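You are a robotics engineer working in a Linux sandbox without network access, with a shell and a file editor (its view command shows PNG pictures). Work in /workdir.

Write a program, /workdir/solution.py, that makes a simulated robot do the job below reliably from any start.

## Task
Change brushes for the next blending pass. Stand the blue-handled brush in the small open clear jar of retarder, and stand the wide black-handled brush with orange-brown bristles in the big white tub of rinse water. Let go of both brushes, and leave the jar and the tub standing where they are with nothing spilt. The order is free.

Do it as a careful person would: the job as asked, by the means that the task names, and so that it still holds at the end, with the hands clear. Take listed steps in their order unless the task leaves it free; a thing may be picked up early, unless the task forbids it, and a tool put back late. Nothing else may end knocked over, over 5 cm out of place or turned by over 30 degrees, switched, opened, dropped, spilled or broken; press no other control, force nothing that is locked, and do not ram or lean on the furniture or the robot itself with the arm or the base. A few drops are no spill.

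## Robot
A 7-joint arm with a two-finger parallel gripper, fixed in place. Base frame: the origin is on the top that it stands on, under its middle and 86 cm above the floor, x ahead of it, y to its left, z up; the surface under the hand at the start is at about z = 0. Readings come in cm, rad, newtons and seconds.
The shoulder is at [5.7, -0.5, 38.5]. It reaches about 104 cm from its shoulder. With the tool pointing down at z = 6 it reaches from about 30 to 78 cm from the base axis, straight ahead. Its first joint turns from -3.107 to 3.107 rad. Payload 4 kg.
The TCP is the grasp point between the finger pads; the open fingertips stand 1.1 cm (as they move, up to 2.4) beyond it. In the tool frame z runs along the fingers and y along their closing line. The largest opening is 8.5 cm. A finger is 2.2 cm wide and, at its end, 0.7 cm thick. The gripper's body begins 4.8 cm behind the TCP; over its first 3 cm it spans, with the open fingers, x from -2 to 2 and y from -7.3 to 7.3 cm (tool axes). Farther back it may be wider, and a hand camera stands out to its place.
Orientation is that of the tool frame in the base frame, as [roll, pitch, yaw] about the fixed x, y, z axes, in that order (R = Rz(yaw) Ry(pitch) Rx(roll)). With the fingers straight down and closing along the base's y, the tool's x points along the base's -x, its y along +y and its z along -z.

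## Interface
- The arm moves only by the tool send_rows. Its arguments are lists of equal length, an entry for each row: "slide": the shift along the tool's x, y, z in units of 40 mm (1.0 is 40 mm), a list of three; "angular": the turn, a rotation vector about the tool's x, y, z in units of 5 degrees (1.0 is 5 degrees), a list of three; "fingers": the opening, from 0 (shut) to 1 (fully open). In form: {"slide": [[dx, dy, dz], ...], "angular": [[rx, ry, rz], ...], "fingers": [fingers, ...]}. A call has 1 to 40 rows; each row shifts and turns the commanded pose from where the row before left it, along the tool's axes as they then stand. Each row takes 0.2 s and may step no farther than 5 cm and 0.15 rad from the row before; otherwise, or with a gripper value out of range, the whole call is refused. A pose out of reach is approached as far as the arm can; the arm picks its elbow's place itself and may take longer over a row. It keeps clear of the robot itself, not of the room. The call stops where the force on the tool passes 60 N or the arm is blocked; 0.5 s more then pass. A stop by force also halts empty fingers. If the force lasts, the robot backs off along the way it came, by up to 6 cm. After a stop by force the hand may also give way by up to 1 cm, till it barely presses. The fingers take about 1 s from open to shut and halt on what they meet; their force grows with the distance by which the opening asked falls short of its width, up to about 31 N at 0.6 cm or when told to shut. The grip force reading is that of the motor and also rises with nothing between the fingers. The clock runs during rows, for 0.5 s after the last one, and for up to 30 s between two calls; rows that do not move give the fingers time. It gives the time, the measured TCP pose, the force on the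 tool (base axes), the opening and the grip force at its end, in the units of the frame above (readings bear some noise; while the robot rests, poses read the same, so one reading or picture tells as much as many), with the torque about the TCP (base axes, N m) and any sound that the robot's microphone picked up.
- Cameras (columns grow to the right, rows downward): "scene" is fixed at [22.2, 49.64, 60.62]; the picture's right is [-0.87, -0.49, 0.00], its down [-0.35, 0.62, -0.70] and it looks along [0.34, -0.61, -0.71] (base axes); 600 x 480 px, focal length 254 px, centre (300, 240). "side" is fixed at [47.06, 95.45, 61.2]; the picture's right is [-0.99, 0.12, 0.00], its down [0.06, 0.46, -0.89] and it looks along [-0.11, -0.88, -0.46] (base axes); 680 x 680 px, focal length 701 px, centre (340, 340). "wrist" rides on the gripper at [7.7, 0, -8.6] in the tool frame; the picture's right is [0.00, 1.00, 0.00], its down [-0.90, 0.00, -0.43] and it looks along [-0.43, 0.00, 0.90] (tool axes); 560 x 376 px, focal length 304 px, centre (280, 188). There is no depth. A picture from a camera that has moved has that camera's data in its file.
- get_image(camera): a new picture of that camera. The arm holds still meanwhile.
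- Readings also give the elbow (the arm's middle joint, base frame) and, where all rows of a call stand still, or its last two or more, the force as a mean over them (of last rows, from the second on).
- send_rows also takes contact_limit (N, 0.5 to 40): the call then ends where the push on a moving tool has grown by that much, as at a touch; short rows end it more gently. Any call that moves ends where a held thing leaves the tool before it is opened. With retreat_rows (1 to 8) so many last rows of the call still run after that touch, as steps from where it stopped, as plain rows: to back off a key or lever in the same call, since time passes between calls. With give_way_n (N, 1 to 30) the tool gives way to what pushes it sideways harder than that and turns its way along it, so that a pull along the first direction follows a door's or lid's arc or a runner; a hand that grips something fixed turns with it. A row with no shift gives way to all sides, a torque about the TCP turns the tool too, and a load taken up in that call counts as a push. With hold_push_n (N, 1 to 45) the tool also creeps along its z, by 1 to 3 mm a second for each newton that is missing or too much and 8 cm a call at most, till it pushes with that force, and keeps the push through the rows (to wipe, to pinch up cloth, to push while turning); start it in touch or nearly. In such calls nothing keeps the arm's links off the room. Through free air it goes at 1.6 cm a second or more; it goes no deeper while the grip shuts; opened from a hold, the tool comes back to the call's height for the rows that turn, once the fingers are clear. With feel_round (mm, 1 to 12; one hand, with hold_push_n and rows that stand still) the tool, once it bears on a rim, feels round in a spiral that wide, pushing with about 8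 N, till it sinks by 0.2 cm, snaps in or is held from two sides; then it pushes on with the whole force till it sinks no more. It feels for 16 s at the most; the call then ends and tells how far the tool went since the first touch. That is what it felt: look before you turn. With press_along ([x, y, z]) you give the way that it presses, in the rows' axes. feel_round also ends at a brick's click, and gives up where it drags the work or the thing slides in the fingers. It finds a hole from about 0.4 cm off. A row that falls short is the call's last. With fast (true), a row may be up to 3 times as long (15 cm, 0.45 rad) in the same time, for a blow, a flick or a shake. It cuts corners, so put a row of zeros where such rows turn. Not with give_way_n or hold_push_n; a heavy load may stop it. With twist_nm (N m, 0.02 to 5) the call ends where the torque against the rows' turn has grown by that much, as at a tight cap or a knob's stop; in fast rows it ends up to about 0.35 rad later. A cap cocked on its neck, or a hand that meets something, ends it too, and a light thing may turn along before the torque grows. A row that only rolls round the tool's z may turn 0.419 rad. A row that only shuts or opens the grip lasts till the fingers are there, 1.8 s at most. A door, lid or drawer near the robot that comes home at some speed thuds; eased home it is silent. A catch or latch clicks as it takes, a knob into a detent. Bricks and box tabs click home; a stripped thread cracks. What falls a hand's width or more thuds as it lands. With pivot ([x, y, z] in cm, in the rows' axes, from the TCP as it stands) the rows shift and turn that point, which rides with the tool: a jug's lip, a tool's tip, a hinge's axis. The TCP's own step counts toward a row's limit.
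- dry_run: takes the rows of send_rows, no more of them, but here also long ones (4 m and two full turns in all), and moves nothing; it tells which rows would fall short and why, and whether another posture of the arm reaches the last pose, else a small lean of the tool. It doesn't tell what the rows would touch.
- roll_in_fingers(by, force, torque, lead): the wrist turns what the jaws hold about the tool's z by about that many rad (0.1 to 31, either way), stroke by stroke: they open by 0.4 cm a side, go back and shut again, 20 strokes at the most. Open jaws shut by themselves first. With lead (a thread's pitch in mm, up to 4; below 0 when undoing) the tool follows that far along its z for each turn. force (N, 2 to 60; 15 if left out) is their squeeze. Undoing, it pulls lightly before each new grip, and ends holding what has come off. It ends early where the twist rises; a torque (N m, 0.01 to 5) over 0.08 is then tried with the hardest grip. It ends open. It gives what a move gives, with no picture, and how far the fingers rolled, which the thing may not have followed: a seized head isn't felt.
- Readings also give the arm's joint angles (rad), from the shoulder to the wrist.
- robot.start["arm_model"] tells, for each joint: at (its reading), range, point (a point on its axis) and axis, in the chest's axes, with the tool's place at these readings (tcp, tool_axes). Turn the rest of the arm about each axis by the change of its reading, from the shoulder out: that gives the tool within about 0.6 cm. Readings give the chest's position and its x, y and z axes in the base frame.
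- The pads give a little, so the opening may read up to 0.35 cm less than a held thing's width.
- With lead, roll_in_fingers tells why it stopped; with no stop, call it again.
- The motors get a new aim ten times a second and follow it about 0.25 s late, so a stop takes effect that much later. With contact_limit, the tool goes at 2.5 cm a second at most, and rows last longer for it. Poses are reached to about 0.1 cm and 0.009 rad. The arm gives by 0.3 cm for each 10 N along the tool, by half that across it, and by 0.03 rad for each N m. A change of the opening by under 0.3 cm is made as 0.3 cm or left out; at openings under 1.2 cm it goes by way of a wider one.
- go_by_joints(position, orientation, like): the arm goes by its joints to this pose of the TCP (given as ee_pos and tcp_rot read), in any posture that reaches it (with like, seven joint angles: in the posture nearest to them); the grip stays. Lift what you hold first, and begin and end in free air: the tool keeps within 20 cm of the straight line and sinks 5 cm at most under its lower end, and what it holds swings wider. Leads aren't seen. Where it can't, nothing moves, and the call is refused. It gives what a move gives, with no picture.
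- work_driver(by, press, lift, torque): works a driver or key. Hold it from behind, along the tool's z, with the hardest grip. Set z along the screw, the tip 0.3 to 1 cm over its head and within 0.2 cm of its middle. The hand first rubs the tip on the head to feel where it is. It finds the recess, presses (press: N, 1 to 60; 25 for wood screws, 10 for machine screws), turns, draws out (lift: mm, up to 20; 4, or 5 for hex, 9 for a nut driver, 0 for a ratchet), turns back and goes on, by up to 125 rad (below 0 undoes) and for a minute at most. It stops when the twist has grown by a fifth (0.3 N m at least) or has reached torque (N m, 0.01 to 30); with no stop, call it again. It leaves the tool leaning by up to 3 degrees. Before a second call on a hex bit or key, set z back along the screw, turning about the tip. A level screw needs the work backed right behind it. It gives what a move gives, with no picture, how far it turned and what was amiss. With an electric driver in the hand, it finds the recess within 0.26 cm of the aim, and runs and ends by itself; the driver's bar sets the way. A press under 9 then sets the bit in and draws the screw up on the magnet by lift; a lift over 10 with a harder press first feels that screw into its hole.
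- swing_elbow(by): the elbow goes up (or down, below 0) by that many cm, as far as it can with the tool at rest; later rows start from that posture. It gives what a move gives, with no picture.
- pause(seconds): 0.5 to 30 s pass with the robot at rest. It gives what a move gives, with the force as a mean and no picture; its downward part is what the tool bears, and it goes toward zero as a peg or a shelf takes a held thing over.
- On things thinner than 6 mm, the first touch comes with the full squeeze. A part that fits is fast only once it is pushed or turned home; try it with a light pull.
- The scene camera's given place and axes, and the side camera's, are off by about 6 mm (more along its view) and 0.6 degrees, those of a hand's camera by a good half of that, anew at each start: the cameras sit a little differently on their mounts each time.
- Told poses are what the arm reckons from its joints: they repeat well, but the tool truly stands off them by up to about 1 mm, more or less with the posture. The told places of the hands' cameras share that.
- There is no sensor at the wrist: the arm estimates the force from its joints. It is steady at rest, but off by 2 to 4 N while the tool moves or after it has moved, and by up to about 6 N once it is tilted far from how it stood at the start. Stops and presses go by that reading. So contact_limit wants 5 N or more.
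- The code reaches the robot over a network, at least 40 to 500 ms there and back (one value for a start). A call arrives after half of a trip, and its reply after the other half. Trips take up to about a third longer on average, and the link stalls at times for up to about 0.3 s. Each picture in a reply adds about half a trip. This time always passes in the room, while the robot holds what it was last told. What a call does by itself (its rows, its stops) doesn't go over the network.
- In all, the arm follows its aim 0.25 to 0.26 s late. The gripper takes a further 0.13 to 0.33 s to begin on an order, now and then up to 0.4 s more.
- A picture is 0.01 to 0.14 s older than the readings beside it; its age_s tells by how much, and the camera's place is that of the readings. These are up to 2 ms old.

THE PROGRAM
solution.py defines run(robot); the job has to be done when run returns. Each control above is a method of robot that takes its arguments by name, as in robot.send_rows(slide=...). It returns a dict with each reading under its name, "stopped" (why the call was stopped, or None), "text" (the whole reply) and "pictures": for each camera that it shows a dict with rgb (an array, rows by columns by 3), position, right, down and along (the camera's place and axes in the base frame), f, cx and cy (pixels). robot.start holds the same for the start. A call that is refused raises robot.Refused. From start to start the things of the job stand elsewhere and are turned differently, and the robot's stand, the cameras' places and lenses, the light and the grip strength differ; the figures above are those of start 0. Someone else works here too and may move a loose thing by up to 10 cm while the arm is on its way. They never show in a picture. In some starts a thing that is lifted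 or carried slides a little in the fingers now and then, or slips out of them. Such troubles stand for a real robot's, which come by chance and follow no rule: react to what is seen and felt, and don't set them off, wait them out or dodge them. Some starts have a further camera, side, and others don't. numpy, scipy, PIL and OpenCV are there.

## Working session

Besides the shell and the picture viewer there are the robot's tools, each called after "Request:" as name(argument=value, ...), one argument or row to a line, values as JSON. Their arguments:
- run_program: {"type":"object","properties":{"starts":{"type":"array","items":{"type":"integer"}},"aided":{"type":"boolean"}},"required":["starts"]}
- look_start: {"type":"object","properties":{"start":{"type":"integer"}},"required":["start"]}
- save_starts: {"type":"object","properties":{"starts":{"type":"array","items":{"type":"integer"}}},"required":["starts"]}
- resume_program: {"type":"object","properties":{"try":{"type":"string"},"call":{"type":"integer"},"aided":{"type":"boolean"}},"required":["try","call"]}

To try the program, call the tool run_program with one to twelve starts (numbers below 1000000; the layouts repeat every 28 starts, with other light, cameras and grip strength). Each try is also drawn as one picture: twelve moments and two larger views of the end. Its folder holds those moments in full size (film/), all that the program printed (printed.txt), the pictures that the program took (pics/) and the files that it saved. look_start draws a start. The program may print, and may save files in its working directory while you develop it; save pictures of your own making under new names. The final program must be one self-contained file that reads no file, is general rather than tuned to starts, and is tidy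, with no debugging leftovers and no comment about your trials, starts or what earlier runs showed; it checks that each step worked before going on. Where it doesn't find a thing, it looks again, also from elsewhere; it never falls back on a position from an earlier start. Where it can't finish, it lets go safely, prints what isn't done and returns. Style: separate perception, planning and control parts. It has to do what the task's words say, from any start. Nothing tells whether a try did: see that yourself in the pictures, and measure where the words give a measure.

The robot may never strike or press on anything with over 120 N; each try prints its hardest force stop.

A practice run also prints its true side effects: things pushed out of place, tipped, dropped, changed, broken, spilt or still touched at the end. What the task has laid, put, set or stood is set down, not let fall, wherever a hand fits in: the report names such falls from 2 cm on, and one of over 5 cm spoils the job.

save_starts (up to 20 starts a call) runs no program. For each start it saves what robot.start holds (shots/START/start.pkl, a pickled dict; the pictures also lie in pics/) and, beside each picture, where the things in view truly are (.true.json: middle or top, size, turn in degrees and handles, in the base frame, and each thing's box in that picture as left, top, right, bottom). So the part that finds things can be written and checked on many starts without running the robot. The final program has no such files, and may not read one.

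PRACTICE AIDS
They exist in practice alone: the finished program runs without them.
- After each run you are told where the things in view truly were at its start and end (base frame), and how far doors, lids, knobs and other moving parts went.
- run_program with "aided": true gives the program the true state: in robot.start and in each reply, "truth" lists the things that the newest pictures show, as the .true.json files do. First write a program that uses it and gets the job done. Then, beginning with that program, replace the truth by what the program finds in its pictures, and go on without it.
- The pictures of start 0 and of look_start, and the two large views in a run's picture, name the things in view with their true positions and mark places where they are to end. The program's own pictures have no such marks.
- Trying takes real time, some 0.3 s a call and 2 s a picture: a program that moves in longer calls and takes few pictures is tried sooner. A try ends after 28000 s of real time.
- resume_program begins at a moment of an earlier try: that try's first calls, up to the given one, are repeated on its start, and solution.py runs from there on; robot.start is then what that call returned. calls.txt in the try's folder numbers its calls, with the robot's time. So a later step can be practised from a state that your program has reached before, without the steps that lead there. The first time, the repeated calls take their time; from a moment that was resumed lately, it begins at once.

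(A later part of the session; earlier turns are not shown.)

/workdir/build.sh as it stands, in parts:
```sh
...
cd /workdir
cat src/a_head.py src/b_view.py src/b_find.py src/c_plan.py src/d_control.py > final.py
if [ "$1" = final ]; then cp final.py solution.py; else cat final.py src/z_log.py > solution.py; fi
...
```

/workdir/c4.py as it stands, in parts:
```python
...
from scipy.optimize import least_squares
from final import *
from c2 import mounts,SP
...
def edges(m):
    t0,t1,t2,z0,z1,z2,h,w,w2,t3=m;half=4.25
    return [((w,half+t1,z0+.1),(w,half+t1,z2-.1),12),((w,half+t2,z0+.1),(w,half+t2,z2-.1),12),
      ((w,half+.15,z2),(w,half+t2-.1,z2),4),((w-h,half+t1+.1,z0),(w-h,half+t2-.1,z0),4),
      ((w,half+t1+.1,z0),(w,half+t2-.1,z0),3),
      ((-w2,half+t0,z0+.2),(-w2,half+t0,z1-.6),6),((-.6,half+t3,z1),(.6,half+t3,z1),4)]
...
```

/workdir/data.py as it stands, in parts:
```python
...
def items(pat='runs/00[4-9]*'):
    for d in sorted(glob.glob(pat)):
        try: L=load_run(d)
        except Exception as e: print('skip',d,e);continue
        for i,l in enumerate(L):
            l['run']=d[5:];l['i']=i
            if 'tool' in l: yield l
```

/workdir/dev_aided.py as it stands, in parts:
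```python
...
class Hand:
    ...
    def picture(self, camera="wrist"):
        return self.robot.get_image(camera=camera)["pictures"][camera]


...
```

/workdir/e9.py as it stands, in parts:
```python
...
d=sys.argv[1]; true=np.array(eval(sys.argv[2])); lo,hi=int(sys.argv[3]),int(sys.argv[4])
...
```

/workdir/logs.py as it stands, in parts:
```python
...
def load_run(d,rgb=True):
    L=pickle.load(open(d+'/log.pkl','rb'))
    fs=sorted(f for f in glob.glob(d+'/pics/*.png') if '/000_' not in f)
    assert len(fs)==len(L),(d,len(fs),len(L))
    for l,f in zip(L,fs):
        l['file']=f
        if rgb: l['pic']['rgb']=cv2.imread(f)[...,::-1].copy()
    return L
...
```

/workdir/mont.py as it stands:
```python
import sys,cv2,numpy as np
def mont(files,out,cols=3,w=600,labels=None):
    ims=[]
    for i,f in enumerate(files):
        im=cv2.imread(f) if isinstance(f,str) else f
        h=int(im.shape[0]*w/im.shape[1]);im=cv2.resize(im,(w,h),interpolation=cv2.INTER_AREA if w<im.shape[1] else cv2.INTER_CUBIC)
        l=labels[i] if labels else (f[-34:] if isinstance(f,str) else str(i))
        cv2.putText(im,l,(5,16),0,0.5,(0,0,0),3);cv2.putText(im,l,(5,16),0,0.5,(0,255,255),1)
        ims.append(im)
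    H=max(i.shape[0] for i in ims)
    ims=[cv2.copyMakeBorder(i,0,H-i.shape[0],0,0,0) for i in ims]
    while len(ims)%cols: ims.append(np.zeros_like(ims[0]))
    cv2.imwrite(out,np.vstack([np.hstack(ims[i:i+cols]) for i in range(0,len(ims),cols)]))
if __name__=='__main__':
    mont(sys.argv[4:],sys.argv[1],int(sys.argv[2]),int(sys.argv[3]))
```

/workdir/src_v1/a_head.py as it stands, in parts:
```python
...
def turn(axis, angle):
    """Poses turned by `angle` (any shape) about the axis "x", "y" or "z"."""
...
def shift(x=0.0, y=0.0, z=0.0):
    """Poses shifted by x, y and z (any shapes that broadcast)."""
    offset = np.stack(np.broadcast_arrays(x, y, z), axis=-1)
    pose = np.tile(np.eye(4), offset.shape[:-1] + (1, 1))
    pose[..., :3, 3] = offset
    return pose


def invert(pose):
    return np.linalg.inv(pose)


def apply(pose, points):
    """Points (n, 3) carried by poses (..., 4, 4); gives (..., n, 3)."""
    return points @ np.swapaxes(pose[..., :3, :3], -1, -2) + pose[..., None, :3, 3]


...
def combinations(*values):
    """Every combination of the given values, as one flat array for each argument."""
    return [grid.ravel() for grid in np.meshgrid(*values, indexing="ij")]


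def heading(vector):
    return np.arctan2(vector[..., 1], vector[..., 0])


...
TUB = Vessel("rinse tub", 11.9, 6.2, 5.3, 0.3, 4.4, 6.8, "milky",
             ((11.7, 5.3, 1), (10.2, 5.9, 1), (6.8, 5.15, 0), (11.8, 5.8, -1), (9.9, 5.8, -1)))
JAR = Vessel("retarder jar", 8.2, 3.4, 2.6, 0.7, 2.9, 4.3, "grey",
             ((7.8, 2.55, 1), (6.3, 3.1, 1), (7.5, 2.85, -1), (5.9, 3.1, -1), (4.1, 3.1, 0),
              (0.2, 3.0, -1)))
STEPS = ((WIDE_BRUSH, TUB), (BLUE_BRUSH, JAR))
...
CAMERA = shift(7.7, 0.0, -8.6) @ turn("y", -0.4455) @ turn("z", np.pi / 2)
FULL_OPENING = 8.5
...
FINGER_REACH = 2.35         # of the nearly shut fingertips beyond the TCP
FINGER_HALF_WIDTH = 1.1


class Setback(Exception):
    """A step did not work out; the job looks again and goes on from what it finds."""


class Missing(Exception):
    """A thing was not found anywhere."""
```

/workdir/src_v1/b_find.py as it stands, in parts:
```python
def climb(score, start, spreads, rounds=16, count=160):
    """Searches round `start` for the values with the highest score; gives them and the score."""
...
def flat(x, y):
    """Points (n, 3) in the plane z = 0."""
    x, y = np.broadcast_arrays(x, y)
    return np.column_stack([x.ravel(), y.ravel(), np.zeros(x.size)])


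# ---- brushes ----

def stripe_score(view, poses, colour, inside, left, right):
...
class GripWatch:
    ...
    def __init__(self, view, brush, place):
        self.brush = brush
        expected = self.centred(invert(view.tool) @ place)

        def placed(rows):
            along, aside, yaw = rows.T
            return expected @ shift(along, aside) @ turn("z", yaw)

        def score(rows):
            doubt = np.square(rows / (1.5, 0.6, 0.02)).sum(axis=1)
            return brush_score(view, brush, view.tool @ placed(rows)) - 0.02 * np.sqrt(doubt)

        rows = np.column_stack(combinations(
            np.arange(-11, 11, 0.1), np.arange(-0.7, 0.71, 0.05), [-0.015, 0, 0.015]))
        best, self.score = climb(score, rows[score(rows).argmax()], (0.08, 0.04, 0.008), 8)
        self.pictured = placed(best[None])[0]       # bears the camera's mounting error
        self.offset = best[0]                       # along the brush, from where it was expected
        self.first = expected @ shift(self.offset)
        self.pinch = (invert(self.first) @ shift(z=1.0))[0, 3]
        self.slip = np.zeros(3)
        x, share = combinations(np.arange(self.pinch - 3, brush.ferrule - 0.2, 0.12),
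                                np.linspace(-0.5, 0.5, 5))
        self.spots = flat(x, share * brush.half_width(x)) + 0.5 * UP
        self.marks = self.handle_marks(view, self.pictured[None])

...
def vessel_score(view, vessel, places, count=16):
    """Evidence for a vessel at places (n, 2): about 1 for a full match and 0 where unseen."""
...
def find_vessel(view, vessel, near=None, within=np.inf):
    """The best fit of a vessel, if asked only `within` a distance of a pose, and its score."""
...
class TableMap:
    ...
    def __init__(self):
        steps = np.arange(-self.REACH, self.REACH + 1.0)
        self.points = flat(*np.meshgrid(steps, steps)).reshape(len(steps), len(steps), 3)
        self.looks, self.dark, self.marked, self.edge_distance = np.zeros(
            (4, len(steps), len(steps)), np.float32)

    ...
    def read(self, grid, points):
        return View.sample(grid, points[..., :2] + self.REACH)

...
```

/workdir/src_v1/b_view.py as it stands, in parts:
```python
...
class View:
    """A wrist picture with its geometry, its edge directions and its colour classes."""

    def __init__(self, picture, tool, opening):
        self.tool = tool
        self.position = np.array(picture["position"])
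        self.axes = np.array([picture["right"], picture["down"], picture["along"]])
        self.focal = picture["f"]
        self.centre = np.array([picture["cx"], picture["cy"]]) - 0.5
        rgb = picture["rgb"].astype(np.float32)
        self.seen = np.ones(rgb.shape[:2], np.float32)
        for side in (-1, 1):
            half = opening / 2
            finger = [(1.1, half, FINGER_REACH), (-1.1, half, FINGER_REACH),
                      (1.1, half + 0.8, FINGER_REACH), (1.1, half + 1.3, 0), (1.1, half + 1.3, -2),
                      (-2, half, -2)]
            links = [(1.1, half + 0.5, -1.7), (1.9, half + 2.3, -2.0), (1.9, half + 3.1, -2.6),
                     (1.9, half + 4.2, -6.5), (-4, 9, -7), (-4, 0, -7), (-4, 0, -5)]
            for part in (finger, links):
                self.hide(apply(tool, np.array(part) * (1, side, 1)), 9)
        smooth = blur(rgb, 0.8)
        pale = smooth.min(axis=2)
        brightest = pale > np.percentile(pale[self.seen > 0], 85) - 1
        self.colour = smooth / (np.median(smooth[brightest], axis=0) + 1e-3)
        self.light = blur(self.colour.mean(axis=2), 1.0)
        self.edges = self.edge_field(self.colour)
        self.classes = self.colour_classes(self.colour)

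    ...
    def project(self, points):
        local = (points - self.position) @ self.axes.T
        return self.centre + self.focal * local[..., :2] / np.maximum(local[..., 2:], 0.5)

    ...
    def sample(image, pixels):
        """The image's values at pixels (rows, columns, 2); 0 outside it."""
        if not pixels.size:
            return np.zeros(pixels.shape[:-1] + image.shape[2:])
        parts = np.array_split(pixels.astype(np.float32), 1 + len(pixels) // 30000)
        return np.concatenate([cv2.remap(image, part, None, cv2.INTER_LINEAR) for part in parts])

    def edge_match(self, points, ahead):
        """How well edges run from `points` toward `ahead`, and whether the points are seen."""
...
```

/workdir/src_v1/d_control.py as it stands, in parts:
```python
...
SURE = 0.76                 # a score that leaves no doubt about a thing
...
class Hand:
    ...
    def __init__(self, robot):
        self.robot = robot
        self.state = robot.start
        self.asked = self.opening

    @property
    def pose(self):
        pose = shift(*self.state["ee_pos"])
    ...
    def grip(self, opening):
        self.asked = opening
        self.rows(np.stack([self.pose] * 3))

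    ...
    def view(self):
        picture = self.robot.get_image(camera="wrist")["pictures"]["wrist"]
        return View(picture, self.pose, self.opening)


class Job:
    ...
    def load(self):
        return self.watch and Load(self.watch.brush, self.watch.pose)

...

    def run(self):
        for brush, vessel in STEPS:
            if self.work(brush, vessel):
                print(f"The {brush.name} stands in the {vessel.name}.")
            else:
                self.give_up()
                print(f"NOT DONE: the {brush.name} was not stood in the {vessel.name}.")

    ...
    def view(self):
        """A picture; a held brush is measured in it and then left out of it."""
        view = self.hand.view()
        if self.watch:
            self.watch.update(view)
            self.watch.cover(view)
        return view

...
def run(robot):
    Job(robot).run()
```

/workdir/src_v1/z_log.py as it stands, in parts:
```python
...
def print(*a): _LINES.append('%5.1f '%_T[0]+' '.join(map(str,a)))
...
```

```bash
cd /workdir && python3 - <<'EOF'
p='src/a_head.py'; s=open(p).read()
s=s.replace('''FINGER_HALF_WIDTH = 1.1
''','''FINGER_HALF_WIDTH = 1.1
# Edges that the wrist camera sees of a fully open finger pad: (one end, other end, weight).
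PAD_EDGES = (((1.1, 4.43, -2.5), (1.1, 4.43, 0.68), 12), ((1.1, 4.93, -2.5), (1.1, 4.93, 0.68), 12),
             ((1.1, 4.4, 0.78), (1.1, 4.83, 0.78), 4), ((1.1, 4.53, -2.59), (1.1, 4.83, -2.59), 3),
             ((0.69, 4.53, -2.59), (0.69, 4.83, -2.59), 4),
             ((-1.06, 4.27, -2.4), (-1.06, 4.27, 0.44), 6),
             ((-0.6, 4.24, 1.04), (0.6, 4.24, 1.04), 4))
''')
open(p,'w').write(s)

p='src/b_view.py'; s=open(p).read()
s=s.replace('''    def __init__(self, picture, tool, opening):
        self.tool = tool
        self.position = np.array(picture["position"])
        self.axes = np.array([picture["right"], picture["down"], picture["along"]])
''','''    def __init__(self, picture, tool, opening, mount):
        told = np.array([picture["right"], picture["down"], picture["along"]])
        self.tool = tool
        self.position = picture["position"] + mount[:3, 3] @ told
        self.axes = mount[:3, :3].T @ told
''')
open(p,'w').write(s)

p='src/b_find.py'; s=open(p).read()
s=s.replace('''# ---- brushes ----
''','''# ---- the camera ----

def find_mount(view):
    """The camera's true pose in its told frame, from the fully open pads, and the fit's score."""
    lines = [np.linspace(*edge) * (1, side, 1) for edge in PAD_EDGES for side in (-1, 1)]
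    points = np.vstack(lines)
    ahead = np.vstack([line + 0.05 * (line[-1] - line[0]) for line in lines])
    view.seen.fill(1)               # the fingers are otherwise left out of a picture

    def mounts(rows):
        poses = shift(*rows[:, :3].T)
        poses[:, :3, :3] = Rotation.from_rotvec(rows[:, 3:]).as_matrix()
        return poses

    def score(rows):
        poses = view.tool @ CAMERA @ invert(CAMERA @ mounts(rows))
        match, _ = view.edge_match(apply(poses, points), apply(poses, ahead))
        doubt = np.square(rows / np.repeat([0.35, 0.006], 3)).sum(axis=1)
        return match.mean(axis=1) - 0.002 * doubt

    across = np.arange(-1.2, 1.21, 0.08)
    rows = np.column_stack(combinations(across, across, np.arange(-1.8, 1.81, 0.15), [0], [0], [0]))
    best, fit = climb(score, rows[score(rows).argmax()], (0.05, 0.05, 0.1, 0.003, 0.003, 0.005))
    return mounts(best[None])[0], fit


# ---- brushes ----
''')
s=s.replace("self.pictured = placed(best[None])[0]       # bears the camera's mounting error","self.pictured = placed(best[None])[0]       # bears what is left of the camera's error")
open(p,'w').write(s)

p='src/d_control.py'; s=open(p).read()
s=s.replace('''        self.asked = self.opening

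''','''        self.asked = self.opening
        self.mount = np.eye(4)      # the wrist camera's true pose in its told frame

''',1)
s=s.replace('''        return View(picture, self.pose, self.opening)
''','''        return View(picture, self.pose, self.opening, self.mount)

    def calibrate(self):
        """Measures how the wrist camera sits on the hand; an unclear fit leaves it as told."""
        if self.opening < FULL_OPENING - 0.1:
            self.grip(FULL_OPENING)
        mount, score = find_mount(self.view())
        if score > SURE:
            self.mount = mount
''')
s=s.replace('''    def run(self):
        for brush, vessel in STEPS:
''','''    def run(self):
        self.hand.calibrate()
        for brush, vessel in STEPS:
''')
open(p,'w').write(s)
EOF
cp final.py final_v1.py; sed -i 's/^from final import/from final_v1 import/' c1.py c2.py c3.py c4.py e9.py
./build.sh; awk 'length>100' final.py
cat > c6.py <<'EOF'
import pickle,glob,cv2,json,numpy as np,sys
from multiprocessing import Pool
from final import *
from logs import load_run
NAMES={TUB:'rinse water tub',JAR:'drying retarder jar'}
def pic(f): return dict(json.load(open(f[:-4]+'.json')),rgb=cv2.imread(f)[...,::-1].copy())
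def tool(p):
    C=shift(*p['position']);C[:3,:3]=np.array([p['right'],p['down'],p['along']]).T;return C@invert(CAMERA)
def mount(d):
    p=pic(d+'/pics/000_wrist.png');return find_mount(View(p,tool(p),8.5,np.eye(4)))
def f(d):
    M,ms=mount(d);out=[]
    L=load_run(d)
    for name,Mx in (('told',np.eye(4)),('cal',M)):
        est={};prev=None
        for i,l in enumerate(L):
            tag=l.get('tag');first=tag=='aim_bristles' and prev not in('aim_bristles',);prev=tag
            T={t['name']:t for t in l['truth'] or []}
            for th,n in NAMES.items():
                if n not in T: continue
                c=np.array(T[n]['centre']);c0=shift(*c[:2])
                if tag=='inspect':
                    v=View(l['pic'],l['tool'],l['opening'],Mx)
                    if np.linalg.norm(v.position-c0[:3,3])>42 or th in est: continue
                    P,s=find_vessel(v,th,c0,3)
                    if s>SURE: est[th]=P
                elif (first or tag=='stand') and th in est and l['load'] and (l['load'][0]=='wide brush')==(th is TUB):
                    v=View(l['pic'],l['tool'],l['opening'],Mx)
                    P,s=find_vessel(v,th,est[th],14 if first else 2)
                    if P is None: continue
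                    a,b,_=turn('z',-heading(P[:3,3]-v.position))[:3,:3]@(P[:3,3]-est[th][:3,3])
                    out.append((name,tag,th.name,s,a,b,d[5:],i))
    return ms,out
if __name__=='__main__':
    ds=sorted(glob.glob('runs/00[89]*')+glob.glob('runs/010*')+glob.glob('runs/01[45]*'))
    with Pool(2) as p: R=p.map(f,ds)
    print('mount scores',np.percentile([r[0] for r in R],[0,10,50]).round(2))
    O=[o for r in R for o in r[1]]
    for k in sorted({o[:3] for o in O},key=lambda k:(k[1],k[2],k[0])):
        X=np.array([o[3:6] for o in O if o[:3]==k]);print(k,len(X),'score',np.percentile(X[:,0],[0,5,50]).round(2),'ahead',np.percentile(X[:,1],[0,5,50,95,100]).round(2),'aside',np.percentile(X[:,2],[0,5,50,95,100]).round(2))
EOF
export OMP_NUM_THREADS=1 OPENBLAS_NUM_THREADS=1; time python3 c6.py
```

```text
1566 solution.py
mount scores [0.89 0.9  0.94]
('cal', 'aim_bristles', 'retarder jar') 43 score [0.6  0.69 0.76] ahead [-1.47 -1.15  0.45  1.01  1.25] aside [-0.49 -0.27  0.01  0.31  0.43]
('told', 'aim_bristles', 'retarder jar') 43 score [0.59 0.68 0.76] ahead [-1.76 -1.43  0.09  1.19  1.46] aside [-1.   -0.68  0.06  0.66  0.93]
('cal', 'aim_bristles', 'rinse tub') 43 score [0.63 0.69 0.83] ahead [-0.44 -0.33 -0.13  0.07  0.14] aside [-0.48 -0.42 -0.15  0.35  0.43]
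('told', 'aim_bristles', 'rinse tub') 43 score [0.63 0.67 0.83] ahead [-0.9  -0.52 -0.14  0.3   0.41] aside [-0.8  -0.58 -0.09  0.44  1.1 ]
('cal', 'stand', 'retarder jar') 43 score [0.43 0.46 0.54] ahead [-1.14 -1.03 -0.69  1.02  1.17] aside [-0.39 -0.27 -0.06  0.18  0.19]
('told', 'stand', 'retarder jar') 43 score [0.41 0.45 0.54] ahead [-1.56 -1.35 -0.55  0.88  2.04] aside [-1.01 -0.76 -0.06  0.52  0.81]
('cal', 'stand', 'rinse tub') 43 score [0.32 0.36 0.51] ahead [-0.24 -0.09  0.12  0.41  0.55] aside [-0.26 -0.18 -0.04  0.47  0.66]
('told', 'stand', 'rinse tub') 43 score [0.25 0.38 0.48] ahead [-0.6  -0.36  0.07  1.    1.33] aside [-0.57 -0.46  0.07  0.5   0.87]
real	1m4.141s
user	1m44.489s
sys	0m8.779s
```

```bash
cd /workdir && cat > c7.py <<'EOF'
from c6 import *
for d,true,lo,hi in (('runs/016_start209',(72.5,72.1),107,182),('runs/016_start203',(78.1,59.6),0,999)):
    M,ms=mount(d);print(d,M[:3,3].round(2),round(ms,2));true=np.array(true)
    for f in sorted(glob.glob(d+'/pics/*_wrist.png')):
        n=int(f.split('/')[-1][:3])
        if not lo<=n<=hi: continue
        p=pic(f)
        if np.linalg.norm(np.array(p['position'])-np.r_[true,0])>48: continue
        t=''
        for Mx in (np.eye(4),M):
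            v=View(p,tool(p),1.2,Mx);P,s=find_vessel(v,JAR,shift(*true),14)
            if P is None: continue
            a,b,_=turn('z',-heading(P[:3,3]-v.position))[:3,:3]@(P[:3,3]-np.r_[true,0]);t+='  | %.2f ahead %5.2f aside %5.2f'%(s,a,b)
        print(n,'z %.0f'%v.position[2],t)
EOF
python3 c7.py
```

```text
runs/016_start209 [ 0.08 -0.58 -0.26] 0.97
107 z 26   | 0.65 ahead  2.40 aside -0.49  | 0.68 ahead  1.25 aside -0.21
110 z 35   | 1.02 ahead -0.21 aside -0.84  | 1.00 ahead -0.22 aside -0.11
113 z 27   | 0.67 ahead  2.31 aside -0.53  | 0.69 ahead  1.21 aside -0.32
116 z 35   | 0.97 ahead -0.18 aside -0.80  | 0.96 ahead -0.18 aside -0.10
119 z 27   | 0.66 ahead  2.29 aside -0.53  | 0.69 ahead  1.21 aside -0.29
122 z 35   | 1.00 ahead -0.18 aside -0.86  | 0.98 ahead -0.20 aside -0.15
125 z 27   | 0.68 ahead  2.23 aside -0.48  | 0.71 ahead  1.11 aside -0.30
128 z 35   | 0.95 ahead -0.93 aside -0.61  | 0.91 ahead -0.48 aside -0.10
131 z 27   | 0.67 ahead  2.34 aside -0.57  | 0.69 ahead  1.20 aside -0.33
142 z 35   | 0.92 ahead -0.19 aside -0.78  | 0.90 ahead -0.17 aside -0.09
148 z 27   | 0.67 ahead  2.38 aside -0.52  | 0.70 ahead  1.29 aside -0.38
154 z 35   | 1.02 ahead -0.24 aside -0.88  | 1.00 ahead -0.27 aside -0.18
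164 z 27   | 0.66 ahead  2.29 aside -0.52  | 0.70 ahead  1.17 aside -0.33
167 z 31   | 0.85 ahead -0.59 aside -1.02  | 0.84 ahead -0.70 aside -0.30
174 z 27   | 0.66 ahead  0.21 aside -0.53  | 0.68 ahead  1.16 aside -0.33
177 z 21   | 0.31 ahead  1.35 aside -0.37  | 0.34 ahead  2.48 aside -0.24
182 z 12   | 0.37 ahead  0.90 aside  0.02  | 0.45 ahead -0.30 aside -0.06
runs/016_start203 [-0.16 -0.01  0.53] 0.97
19 z 35   | 0.98 ahead -0.05 aside  0.36  | 1.02 ahead -0.53 aside  0.23
38 z 20 
59 z 14 
85 z 28   | 0.03 ahead -12.52 aside 11.73  | 0.04 ahead -8.76 aside 12.55
87 z 18 
93 z 13 
99 z 27   | 0.60 ahead  2.46 aside  0.44  | 0.60 ahead  3.05 aside  0.21
104 z 35   | 0.98 ahead -0.03 aside  0.31  | 1.03 ahead -0.51 aside  0.15
108 z 27   | 0.64 ahead  2.44 aside  0.43  | 0.64 ahead  3.02 aside  0.19
111 z 21   | 0.23 ahead 11.85 aside  0.68  | 0.23 ahead 12.31 aside  0.53
116 z 13   | 0.50 ahead  0.50 aside  0.26  | 0.54 ahead  0.85 aside  0.10
122 z 44   | 0.75 ahead -0.23 aside -0.30  | 0.76 ahead -0.46 aside -0.07
```

```bash
cd /workdir && cat > c8.py <<'EOF'
from c6 import *
from mont import mont
ims=[]
np.set_printoptions(linewidth=200,suppress=True)
for d,true,n in (('runs/016_start203',(78.1,59.6),99),('runs/016_start209',(72.5,72.1),107),('runs/016_start201',(76.5,61.7),None)):
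    M,ms=mount(d);true=np.array(true)
    fs=sorted(glob.glob(d+'/pics/*_wrist.png'))
    f=d+'/pics/%03d_wrist.png'%n if n else fs[-4]
    p=pic(f);v=View(p,tool(p),1.2,M)
    u=true-v.position[:2];u/=np.linalg.norm(u);w=np.array([-u[1],u[0]])
    a=np.arange(-4,4.1,.25)
    print(np.array([vessel_score(v,JAR,true+x*u+np.arange(-.6,.61,.1)[:,None]*w).max() for x in a]).round(2))
    P,s=find_vessel(v,JAR,shift(*true),14)
    c=v.project(np.r_[true,5][None])[0].astype(int);K=7
    raw=cv2.resize(p['rgb'][...,::-1],None,fx=K,fy=K,interpolation=cv2.INTER_CUBIC)
    row=[]
    for q0 in (None,true,P[:2,3]):
        im=raw.copy()
        if q0 is not None:
            for h,r,half in JAR.rings:
                an=np.linspace(-1.47,1.47,16)+(half<0)*np.pi if half else np.linspace(0,6.28,32)
                an=an+heading(u)
                for q in v.project(flat(np.cos(an),np.sin(an))*r+np.r_[q0,h]): cv2.circle(im,tuple(int((x+.5)*K) for x in q),2,(0,0,255),-1)
        y0=max(c[1]-55,0);ims.append(im[y0*K:(y0+110)*K,(c[0]-45)*K:(c[0]+45)*K])
mont(ims,'v/a.png',3,450,['raw','truth','fit']*3)
EOF
python3 c8.py
```

```text
[ 0.02 -0.02 -0.01  0.05  0.11  0.18  0.17  0.14  0.08  0.1   0.25  0.43  0.53  0.49  0.41  0.41  0.38  0.38  0.37  0.48  0.58  0.53  0.41  0.4   0.37  0.33  0.38  0.46  0.59  0.55  0.37  0.22  0.17]
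[0.07 0.14 0.26 0.37 0.41 0.31 0.19 0.08 0.08 0.16 0.29 0.52 0.63 0.58 0.51 0.52 0.5  0.52 0.55 0.51 0.57 0.68 0.56 0.46 0.35 0.34 0.35 0.36 0.36 0.39 0.56 0.58 0.46]
[0.14 0.12 0.13 0.16 0.22 0.27 0.32 0.28 0.22 0.29 0.43 0.57 0.63 0.54 0.44 0.44 0.45 0.5  0.57 0.67 0.56 0.47 0.41 0.35 0.37 0.45 0.59 0.63 0.5  0.32 0.24 0.19 0.17]
```

View /workdir/v/a.png

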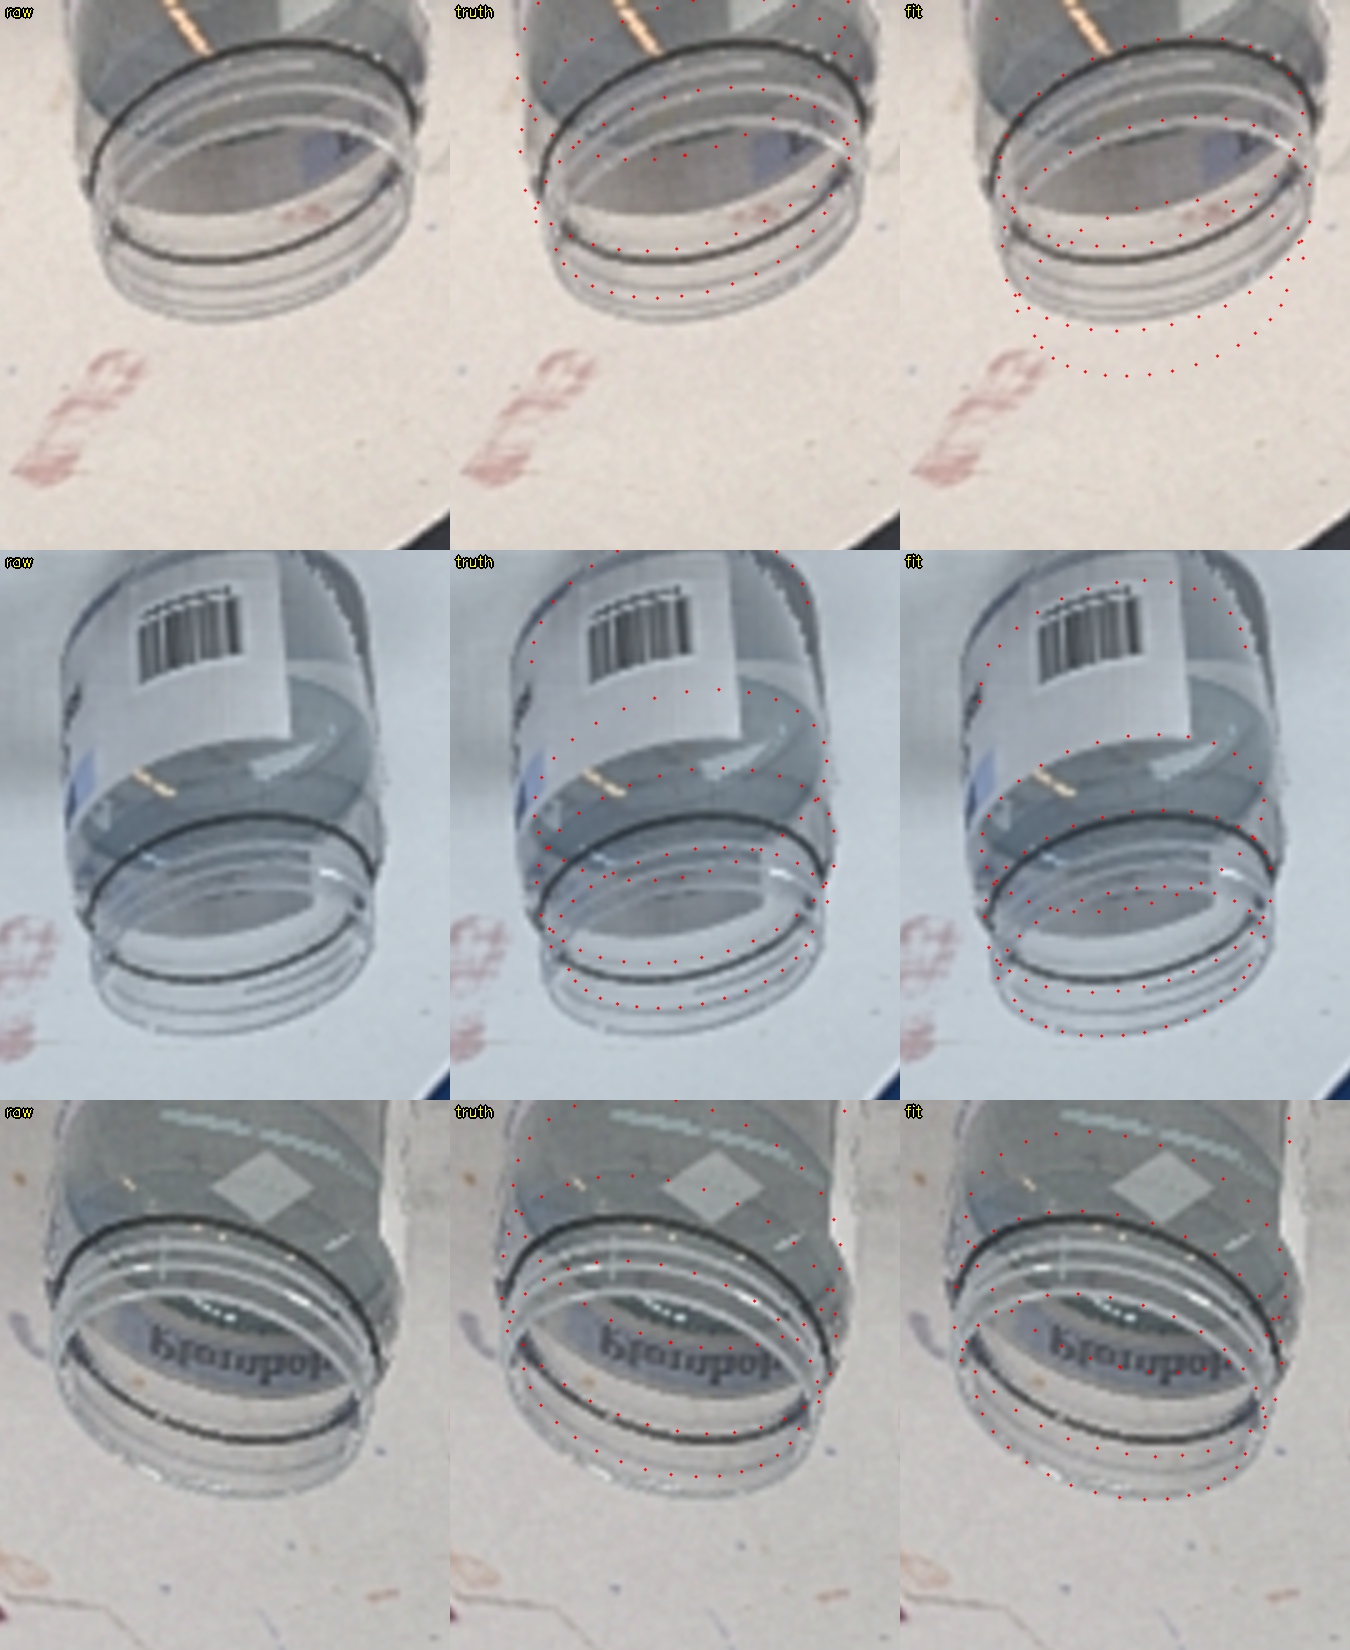

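```bash
cd /workdir && cat > c9.py <<'EOF'
from c6 import *
# cache cropped, calibrated views of the vessels
def crop(v,c,r):
    q=v.project(np.array([(c[0]+a,c[1]+b,h) for a in(-r,r) for b in(-r,r) for h in(0,13)]))
    lo=np.clip(q.min(0).astype(int),0,[559,375]);hi=np.clip(q.max(0).astype(int)+1,lo+1,[560,376])
    s=np.s_[lo[1]:hi[1],lo[0]:hi[0]]
    v.edges=v.edges[s].copy();v.seen=v.seen[s].copy();v.classes={k:x[s].copy() for k,x in v.classes.items() if k in('grey','milky')};v.colour=v.light=None;v.centre=v.centre-lo;return v
def g(d):
    M,ms=mount(d);out=[];prev=None;n_s={TUB:0,JAR:0}
    for i,l in enumerate(load_run(d)):
        tag=l.get('tag');first=tag=='aim_bristles' and prev!='aim_bristles';prev=tag
        if not(tag in('search','inspect','stand','seen_standing') or first): continue
        T={t['name']:t for t in l['truth'] or []}
        for th,n in NAMES.items():
            if n not in T: continue
            c=np.array(T[n]['centre'])[:2]
            if tag in('aim_bristles','stand') and (l['load'] is None or (l['load'][0]=='wide brush')!=(th is TUB)): continue
            v=View(l['pic'],l['tool'],l['opening'],M)
            if tag in('inspect','seen_standing') and np.linalg.norm(v.position-np.r_[c,0])>(42 if tag=='inspect' else 52): continue
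            q=v.project(np.r_[c,th.height-1][None,None])
            if v.sample(v.seen,q)[0,0]<.5: continue
            out.append((th.name,tag,crop(v,c,th.radius+5),c,d[5:],i))
    return out
if __name__=='__main__':
    ds=sorted(glob.glob('runs/00[89]*')+glob.glob('runs/010*')+glob.glob('runs/01[45]*'))
    with Pool(2) as p: R=[o for r in p.map(g,ds) for o in r]
    pickle.dump(R,open('v/crops.pkl','wb'))
    import collections;print(collections.Counter(o[:2] for o in R))
EOF
cat > c10.py <<'EOF'
from c6 import *
from mont import mont
R=pickle.load(open('v/crops.pkl','rb'))
H=np.arange(9,-.5,-.1);Rr=np.arange(2.0,3.9,.05)
h,r=combinations(H,Rr);ims=[];lab=[]
for half in(1,-1):
  for tag in('inspect','search','aim_bristles','stand'):
    acc=0;w=0
    for n,t,v,c,*_ in R:
        if n!=JAR.name or t!=tag: continue
        an=np.linspace(-1.47,1.47,16)+(half<0)*np.pi+heading(c-v.position[:2])
        P,A=(np.stack([c[0]+r[:,None]*np.cos(an+s),c[1]+r[:,None]*np.sin(an+s),h[:,None]+0*an],-1) for s in(-.02,.02))
        m,s=v.edge_match(P,A);acc=acc+m.sum(1);w=w+s.sum(1)
    m=(acc/(w+20)).reshape(len(H),-1)
    im=cv2.applyColorMap(cv2.resize(np.clip(m*300,0,255).astype(np.uint8),None,fx=8,fy=7,interpolation=cv2.INTER_NEAREST),cv2.COLORMAP_JET)
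    for z in range(0,9): cv2.putText(im,'-%d'%z,(0,int((9-z)/.1*7+8)),0,.4,(255,255,255),1)
    for x in(2.5,3,3.5): cv2.line(im,(int((x-2)/.05*8+4),0),(int((x-2)/.05*8+4),999),(128,128,128),1)
    for hh,rr,hf in JAR.rings:
        if hf in(half,0): cv2.circle(im,(int((rr-2)/.05*8+4),int((9-hh)/.1*7+3)),5,(0,0,0),2)
    ims.append(im);lab.append('%s %d'%(tag,half))
mont(ims,'v/a.png',4,ims[0].shape[1],lab)
EOF
export OMP_NUM_THREADS=1 OPENBLAS_NUM_THREADS=1; time python3 c9.py; python3 c10.py
```

```text
Counter({('retarder jar', 'search'): 70, ('rinse tub', 'search'): 55, ('retarder jar', 'inspect'): 46, ('retarder jar', 'seen_standing'): 46, ('rinse tub', 'inspect'): 43, ('rinse tub', 'aim_bristles'): 43, ('rinse tub', 'stand'): 43, ('rinse tub', 'seen_standing'): 43, ('retarder jar', 'aim_bristles'): 43, ('retarder jar', 'stand'): 43})
real	0m43.349s
user	1m7.813s
sys	0m8.585s
```

View /workdir/v/a.png

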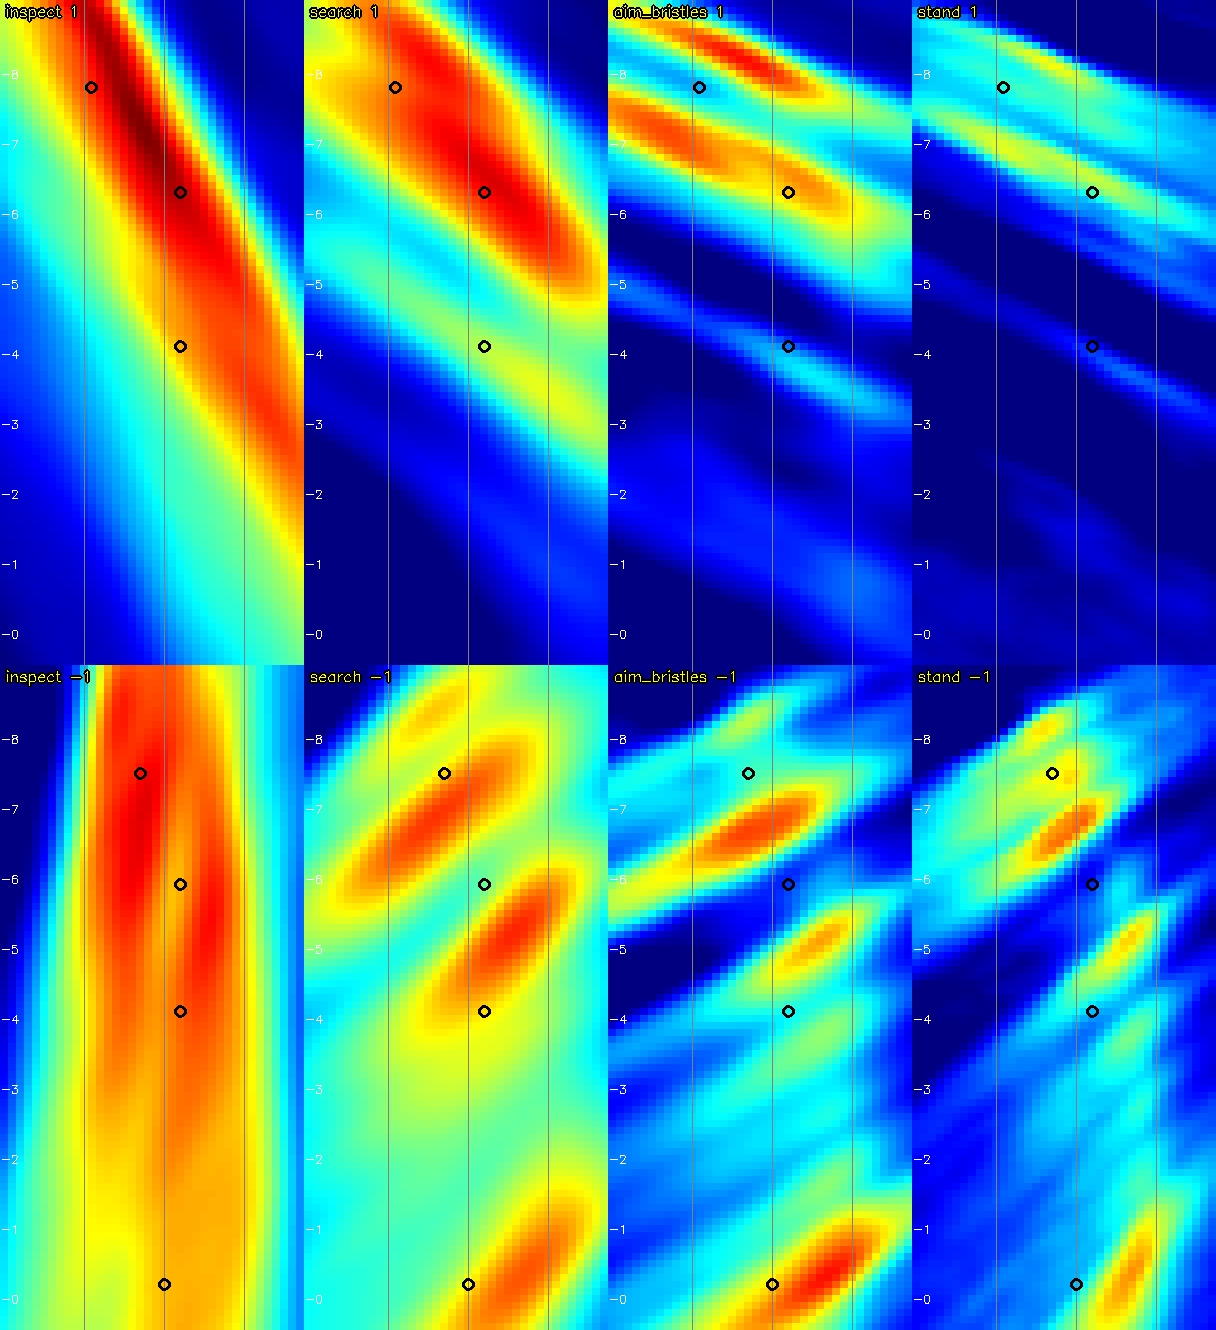

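```bash
cd /workdir && sed -e 's/JAR/TUB/g; s/np.arange(9,-.5,-.1)/np.arange(13,-.5,-.1)/; s/np.arange(2.0,3.9,.05)/np.arange(4.0,6.7,.05)/; s/fx=8,fy=7/fx=6,fy=5/; s/range(0,9)/range(0,13)/; s/(9-z)\/.1\*7+8/(13-z)\/.1*5+7/; s/for x in(2.5,3,3.5)/for x in(4.5,5,5.5,6,6.5)/; s/(x-2)\/.05\*8+4/(x-4)\/.05*6+3/g; s/(rr-2)\/.05\*8+4/(rr-4)\/.05*6+3/; s/(9-hh)\/.1\*7+3/(13-hh)\/.1*5+2/' c10.py > c11.py && python3 c11.py
```

```text
(no output)
```

View /workdir/v/a.png

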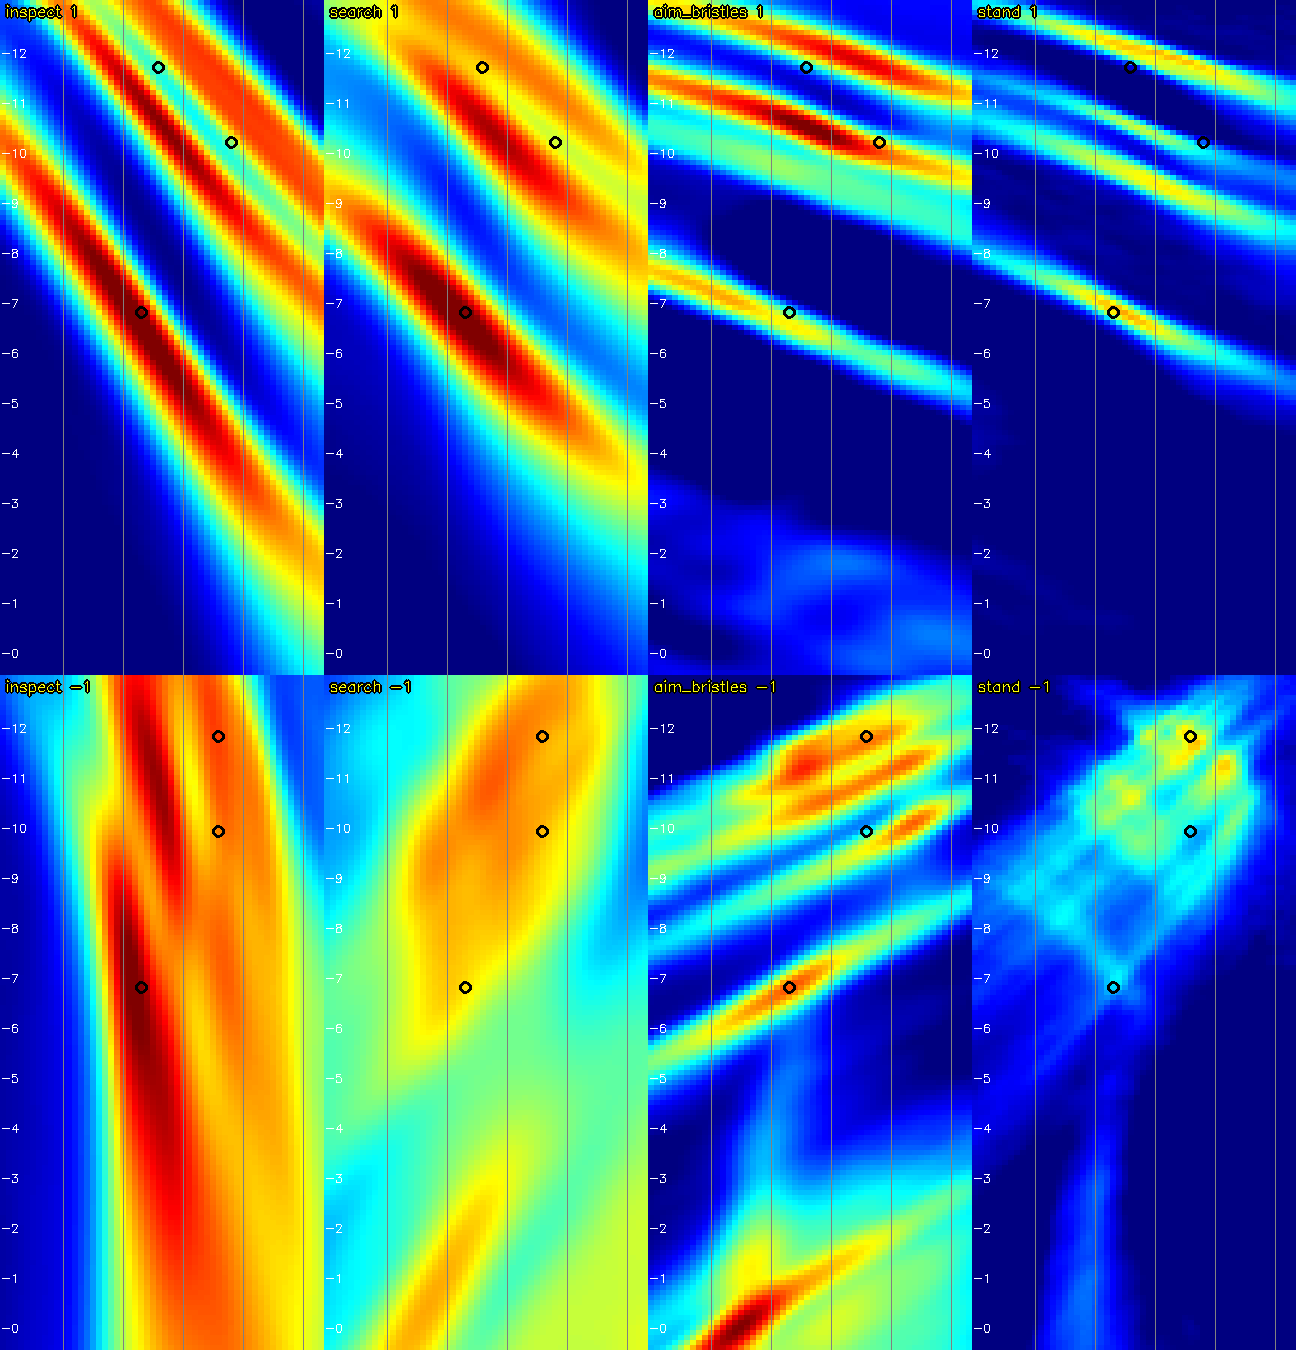

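```bash
cd /workdir && cat > c12.py <<'EOF'
from c6 import *
from dataclasses import replace
import collections
np.set_printoptions(linewidth=200,suppress=True)
R=pickle.load(open('v/crops.pkl','rb'))
J2=replace(JAR,rings=((8.2,2.8,0),(6.7,2.9,0),(5.1,3.3,-1),(3.8,3.3,1),(0.3,3.3,-1)))
J3=replace(JAR,rings=((8.2,2.8,0),(6.7,2.9,0),(5.1,3.3,-1),(0.3,3.3,-1)))
T2=replace(TUB,rings=((11.85,5.7,0),(10.5,5.35,1),(6.8,5.1,0),(10.1,6.15,-1)))
T3=replace(TUB,rings=((11.85,5.7,0),(10.5,5.35,1),(6.8,5.1,0),(10.1,6.15,-1),(0.1,4.75,-1)))
def ev(th):
    G=collections.defaultdict(list)
    for n,t,v,c,*w in R:
        if n!=th.name: continue
        P,s=find_vessel(v,th,shift(*c),2 if t=='stand' else 5)
        if P is None: continue
        a,b,_=turn('z',-heading(P[:3,3]-v.position))[:3,:3]@(P[:3,3]-np.r_[c,0]);G[t].append((s,a,b))
    return '\n'.join('   %-14s score %s ahead %s aside %s'%(t,np.percentile(X[:,0],[0,5,50]).round(2),np.percentile(X[:,1],[0,5,50,95,100]).round(2),np.percentile(X[:,2],[0,50,100]).round(2)) for t,X in ((t,np.array(G[t])) for t in sorted(G)))
if __name__=='__main__':
    with Pool(2) as p:
        for k,t in zip('JAR J2 J3 TUB T2 T3'.split(),p.map(ev,[JAR,J2,J3,TUB,T2,T3])): print(k);print(t)
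EOF
export OMP_NUM_THREADS=1 OPENBLAS_NUM_THREADS=1; time python3 c12.py
```

```text
JAR
   aim_bristles   score [0.6  0.69 0.76] ahead [-1.4  -0.89  0.62  1.01  1.25] aside [-0.35  0.04  0.28]
   inspect        score [0.86 0.91 1.12] ahead [-0.3  -0.23  0.24  0.37  0.39] aside [-0.22  0.04  0.5 ]
   search         score [0.68 0.69 0.93] ahead [-0.63 -0.59 -0.23  0.62  0.89] aside [-0.39  0.05  0.51]
   seen_standing  score [0.58 0.66 0.86] ahead [-0.77 -0.5   0.16  0.37  0.74] aside [-0.54  0.02  0.4 ]
   stand          score [0.43 0.46 0.54] ahead [-0.94 -0.86 -0.58  0.86  1.08] aside [-0.29  0.03  0.27]
J2
   aim_bristles   score [0.77 0.82 1.01] ahead [-0.7  -0.25  0.02  0.21  0.34] aside [-0.29  0.01  0.18]
   inspect        score [0.91 1.03 1.15] ahead [-0.16 -0.03  0.07  0.19  0.21] aside [-0.19  0.03  0.28]
   search         score [0.66 0.75 1.05] ahead [-0.18 -0.15  0.11  0.35  0.41] aside [-0.31  0.03  0.36]
   seen_standing  score [0.75 0.79 0.88] ahead [-0.12 -0.09  0.04  0.21  0.3 ] aside [-0.33 -0.    0.29]
   stand          score [0.56 0.66 0.8 ] ahead [-0.5  -0.22  0.    0.15  0.18] aside [-0.3   0.02  0.23]
J3
   aim_bristles   score [0.86 0.89 1.07] ahead [-0.67 -0.23  0.04  0.22  0.33] aside [-0.31 -0.    0.16]
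   inspect        score [0.92 1.06 1.16] ahead [-0.21 -0.08  0.05  0.18  0.24] aside [-0.21  0.04  0.3 ]
   search         score [0.71 0.78 1.1 ] ahead [-0.17 -0.13  0.11  0.35  0.46] aside [-0.31  0.03  0.34]
   seen_standing  score [0.83 0.87 0.93] ahead [-0.17 -0.11  0.01  0.21  0.32] aside [-0.3   0.    0.31]
   stand          score [0.65 0.71 0.89] ahead [-0.51 -0.22  0.    0.15  0.18] aside [-0.29  0.02  0.23]
TUB
   aim_bristles   score [0.63 0.69 0.83] ahead [-0.37 -0.32 -0.16  0.02  0.24] aside [-0.44 -0.08  0.43]
   inspect        score [0.96 0.99 1.11] ahead [-0.41 -0.39  0.07  0.19  0.22] aside [-0.23  0.04  0.2 ]
   search         score [0.49 0.71 0.99] ahead [-0.7  -0.55 -0.1   0.35  0.46] aside [-0.72  0.16  0.57]
   seen_standing  score [0.94 0.97 1.08] ahead [-0.41 -0.06  0.05  0.22  0.23] aside [-0.26  0.07  0.26]
   stand          score [0.32 0.36 0.51] ahead [-0.21 -0.09  0.14  0.39  0.57] aside [-0.21  0.05  0.36]
T2
   aim_bristles   score [0.92 0.94 1.11] ahead [-0.37 -0.31 -0.11  0.09  0.34] aside [-0.29 -0.03  0.18]
   inspect        score [1.22 1.25 1.3 ] ahead [-0.24 -0.14 -0.    0.11  0.2 ] aside [-0.23  0.07  0.25]
   search         score [0.51 0.74 1.09] ahead [-0.37 -0.2   0.02  0.21  0.28] aside [-0.37  0.09  0.42]
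   seen_standing  score [0.85 0.87 0.97] ahead [-0.46 -0.16 -0.    0.29  0.48] aside [-0.28  0.06  0.27]
   stand          score [0.47 0.55 0.68] ahead [-0.32 -0.15  0.01  0.24  0.4 ] aside [-0.14  0.03  0.16]
T3
   aim_bristles   score [0.94 0.99 1.15] ahead [-0.34 -0.29 -0.09  0.09  0.34] aside [-0.32 -0.02  0.18]
   inspect        score [1.08 1.12 1.17] ahead [-0.25 -0.16 -0.01  0.1   0.2 ] aside [-0.24  0.06  0.25]
   search         score [0.56 0.78 1.07] ahead [-0.35 -0.19  0.02  0.2   0.27] aside [-0.38  0.1   0.45]
   seen_standing  score [0.79 0.85 0.9 ] ahead [-0.48 -0.17 -0.04  0.11  0.28] aside [-0.3   0.06  0.26]
   stand          score [0.38 0.5  0.6 ] ahead [-0.33 -0.15  0.01  0.24  0.4 ] aside [-0.18  0.03  0.15]
real	0m40.860s
user	1m15.505s
sys	0m2.995s
```

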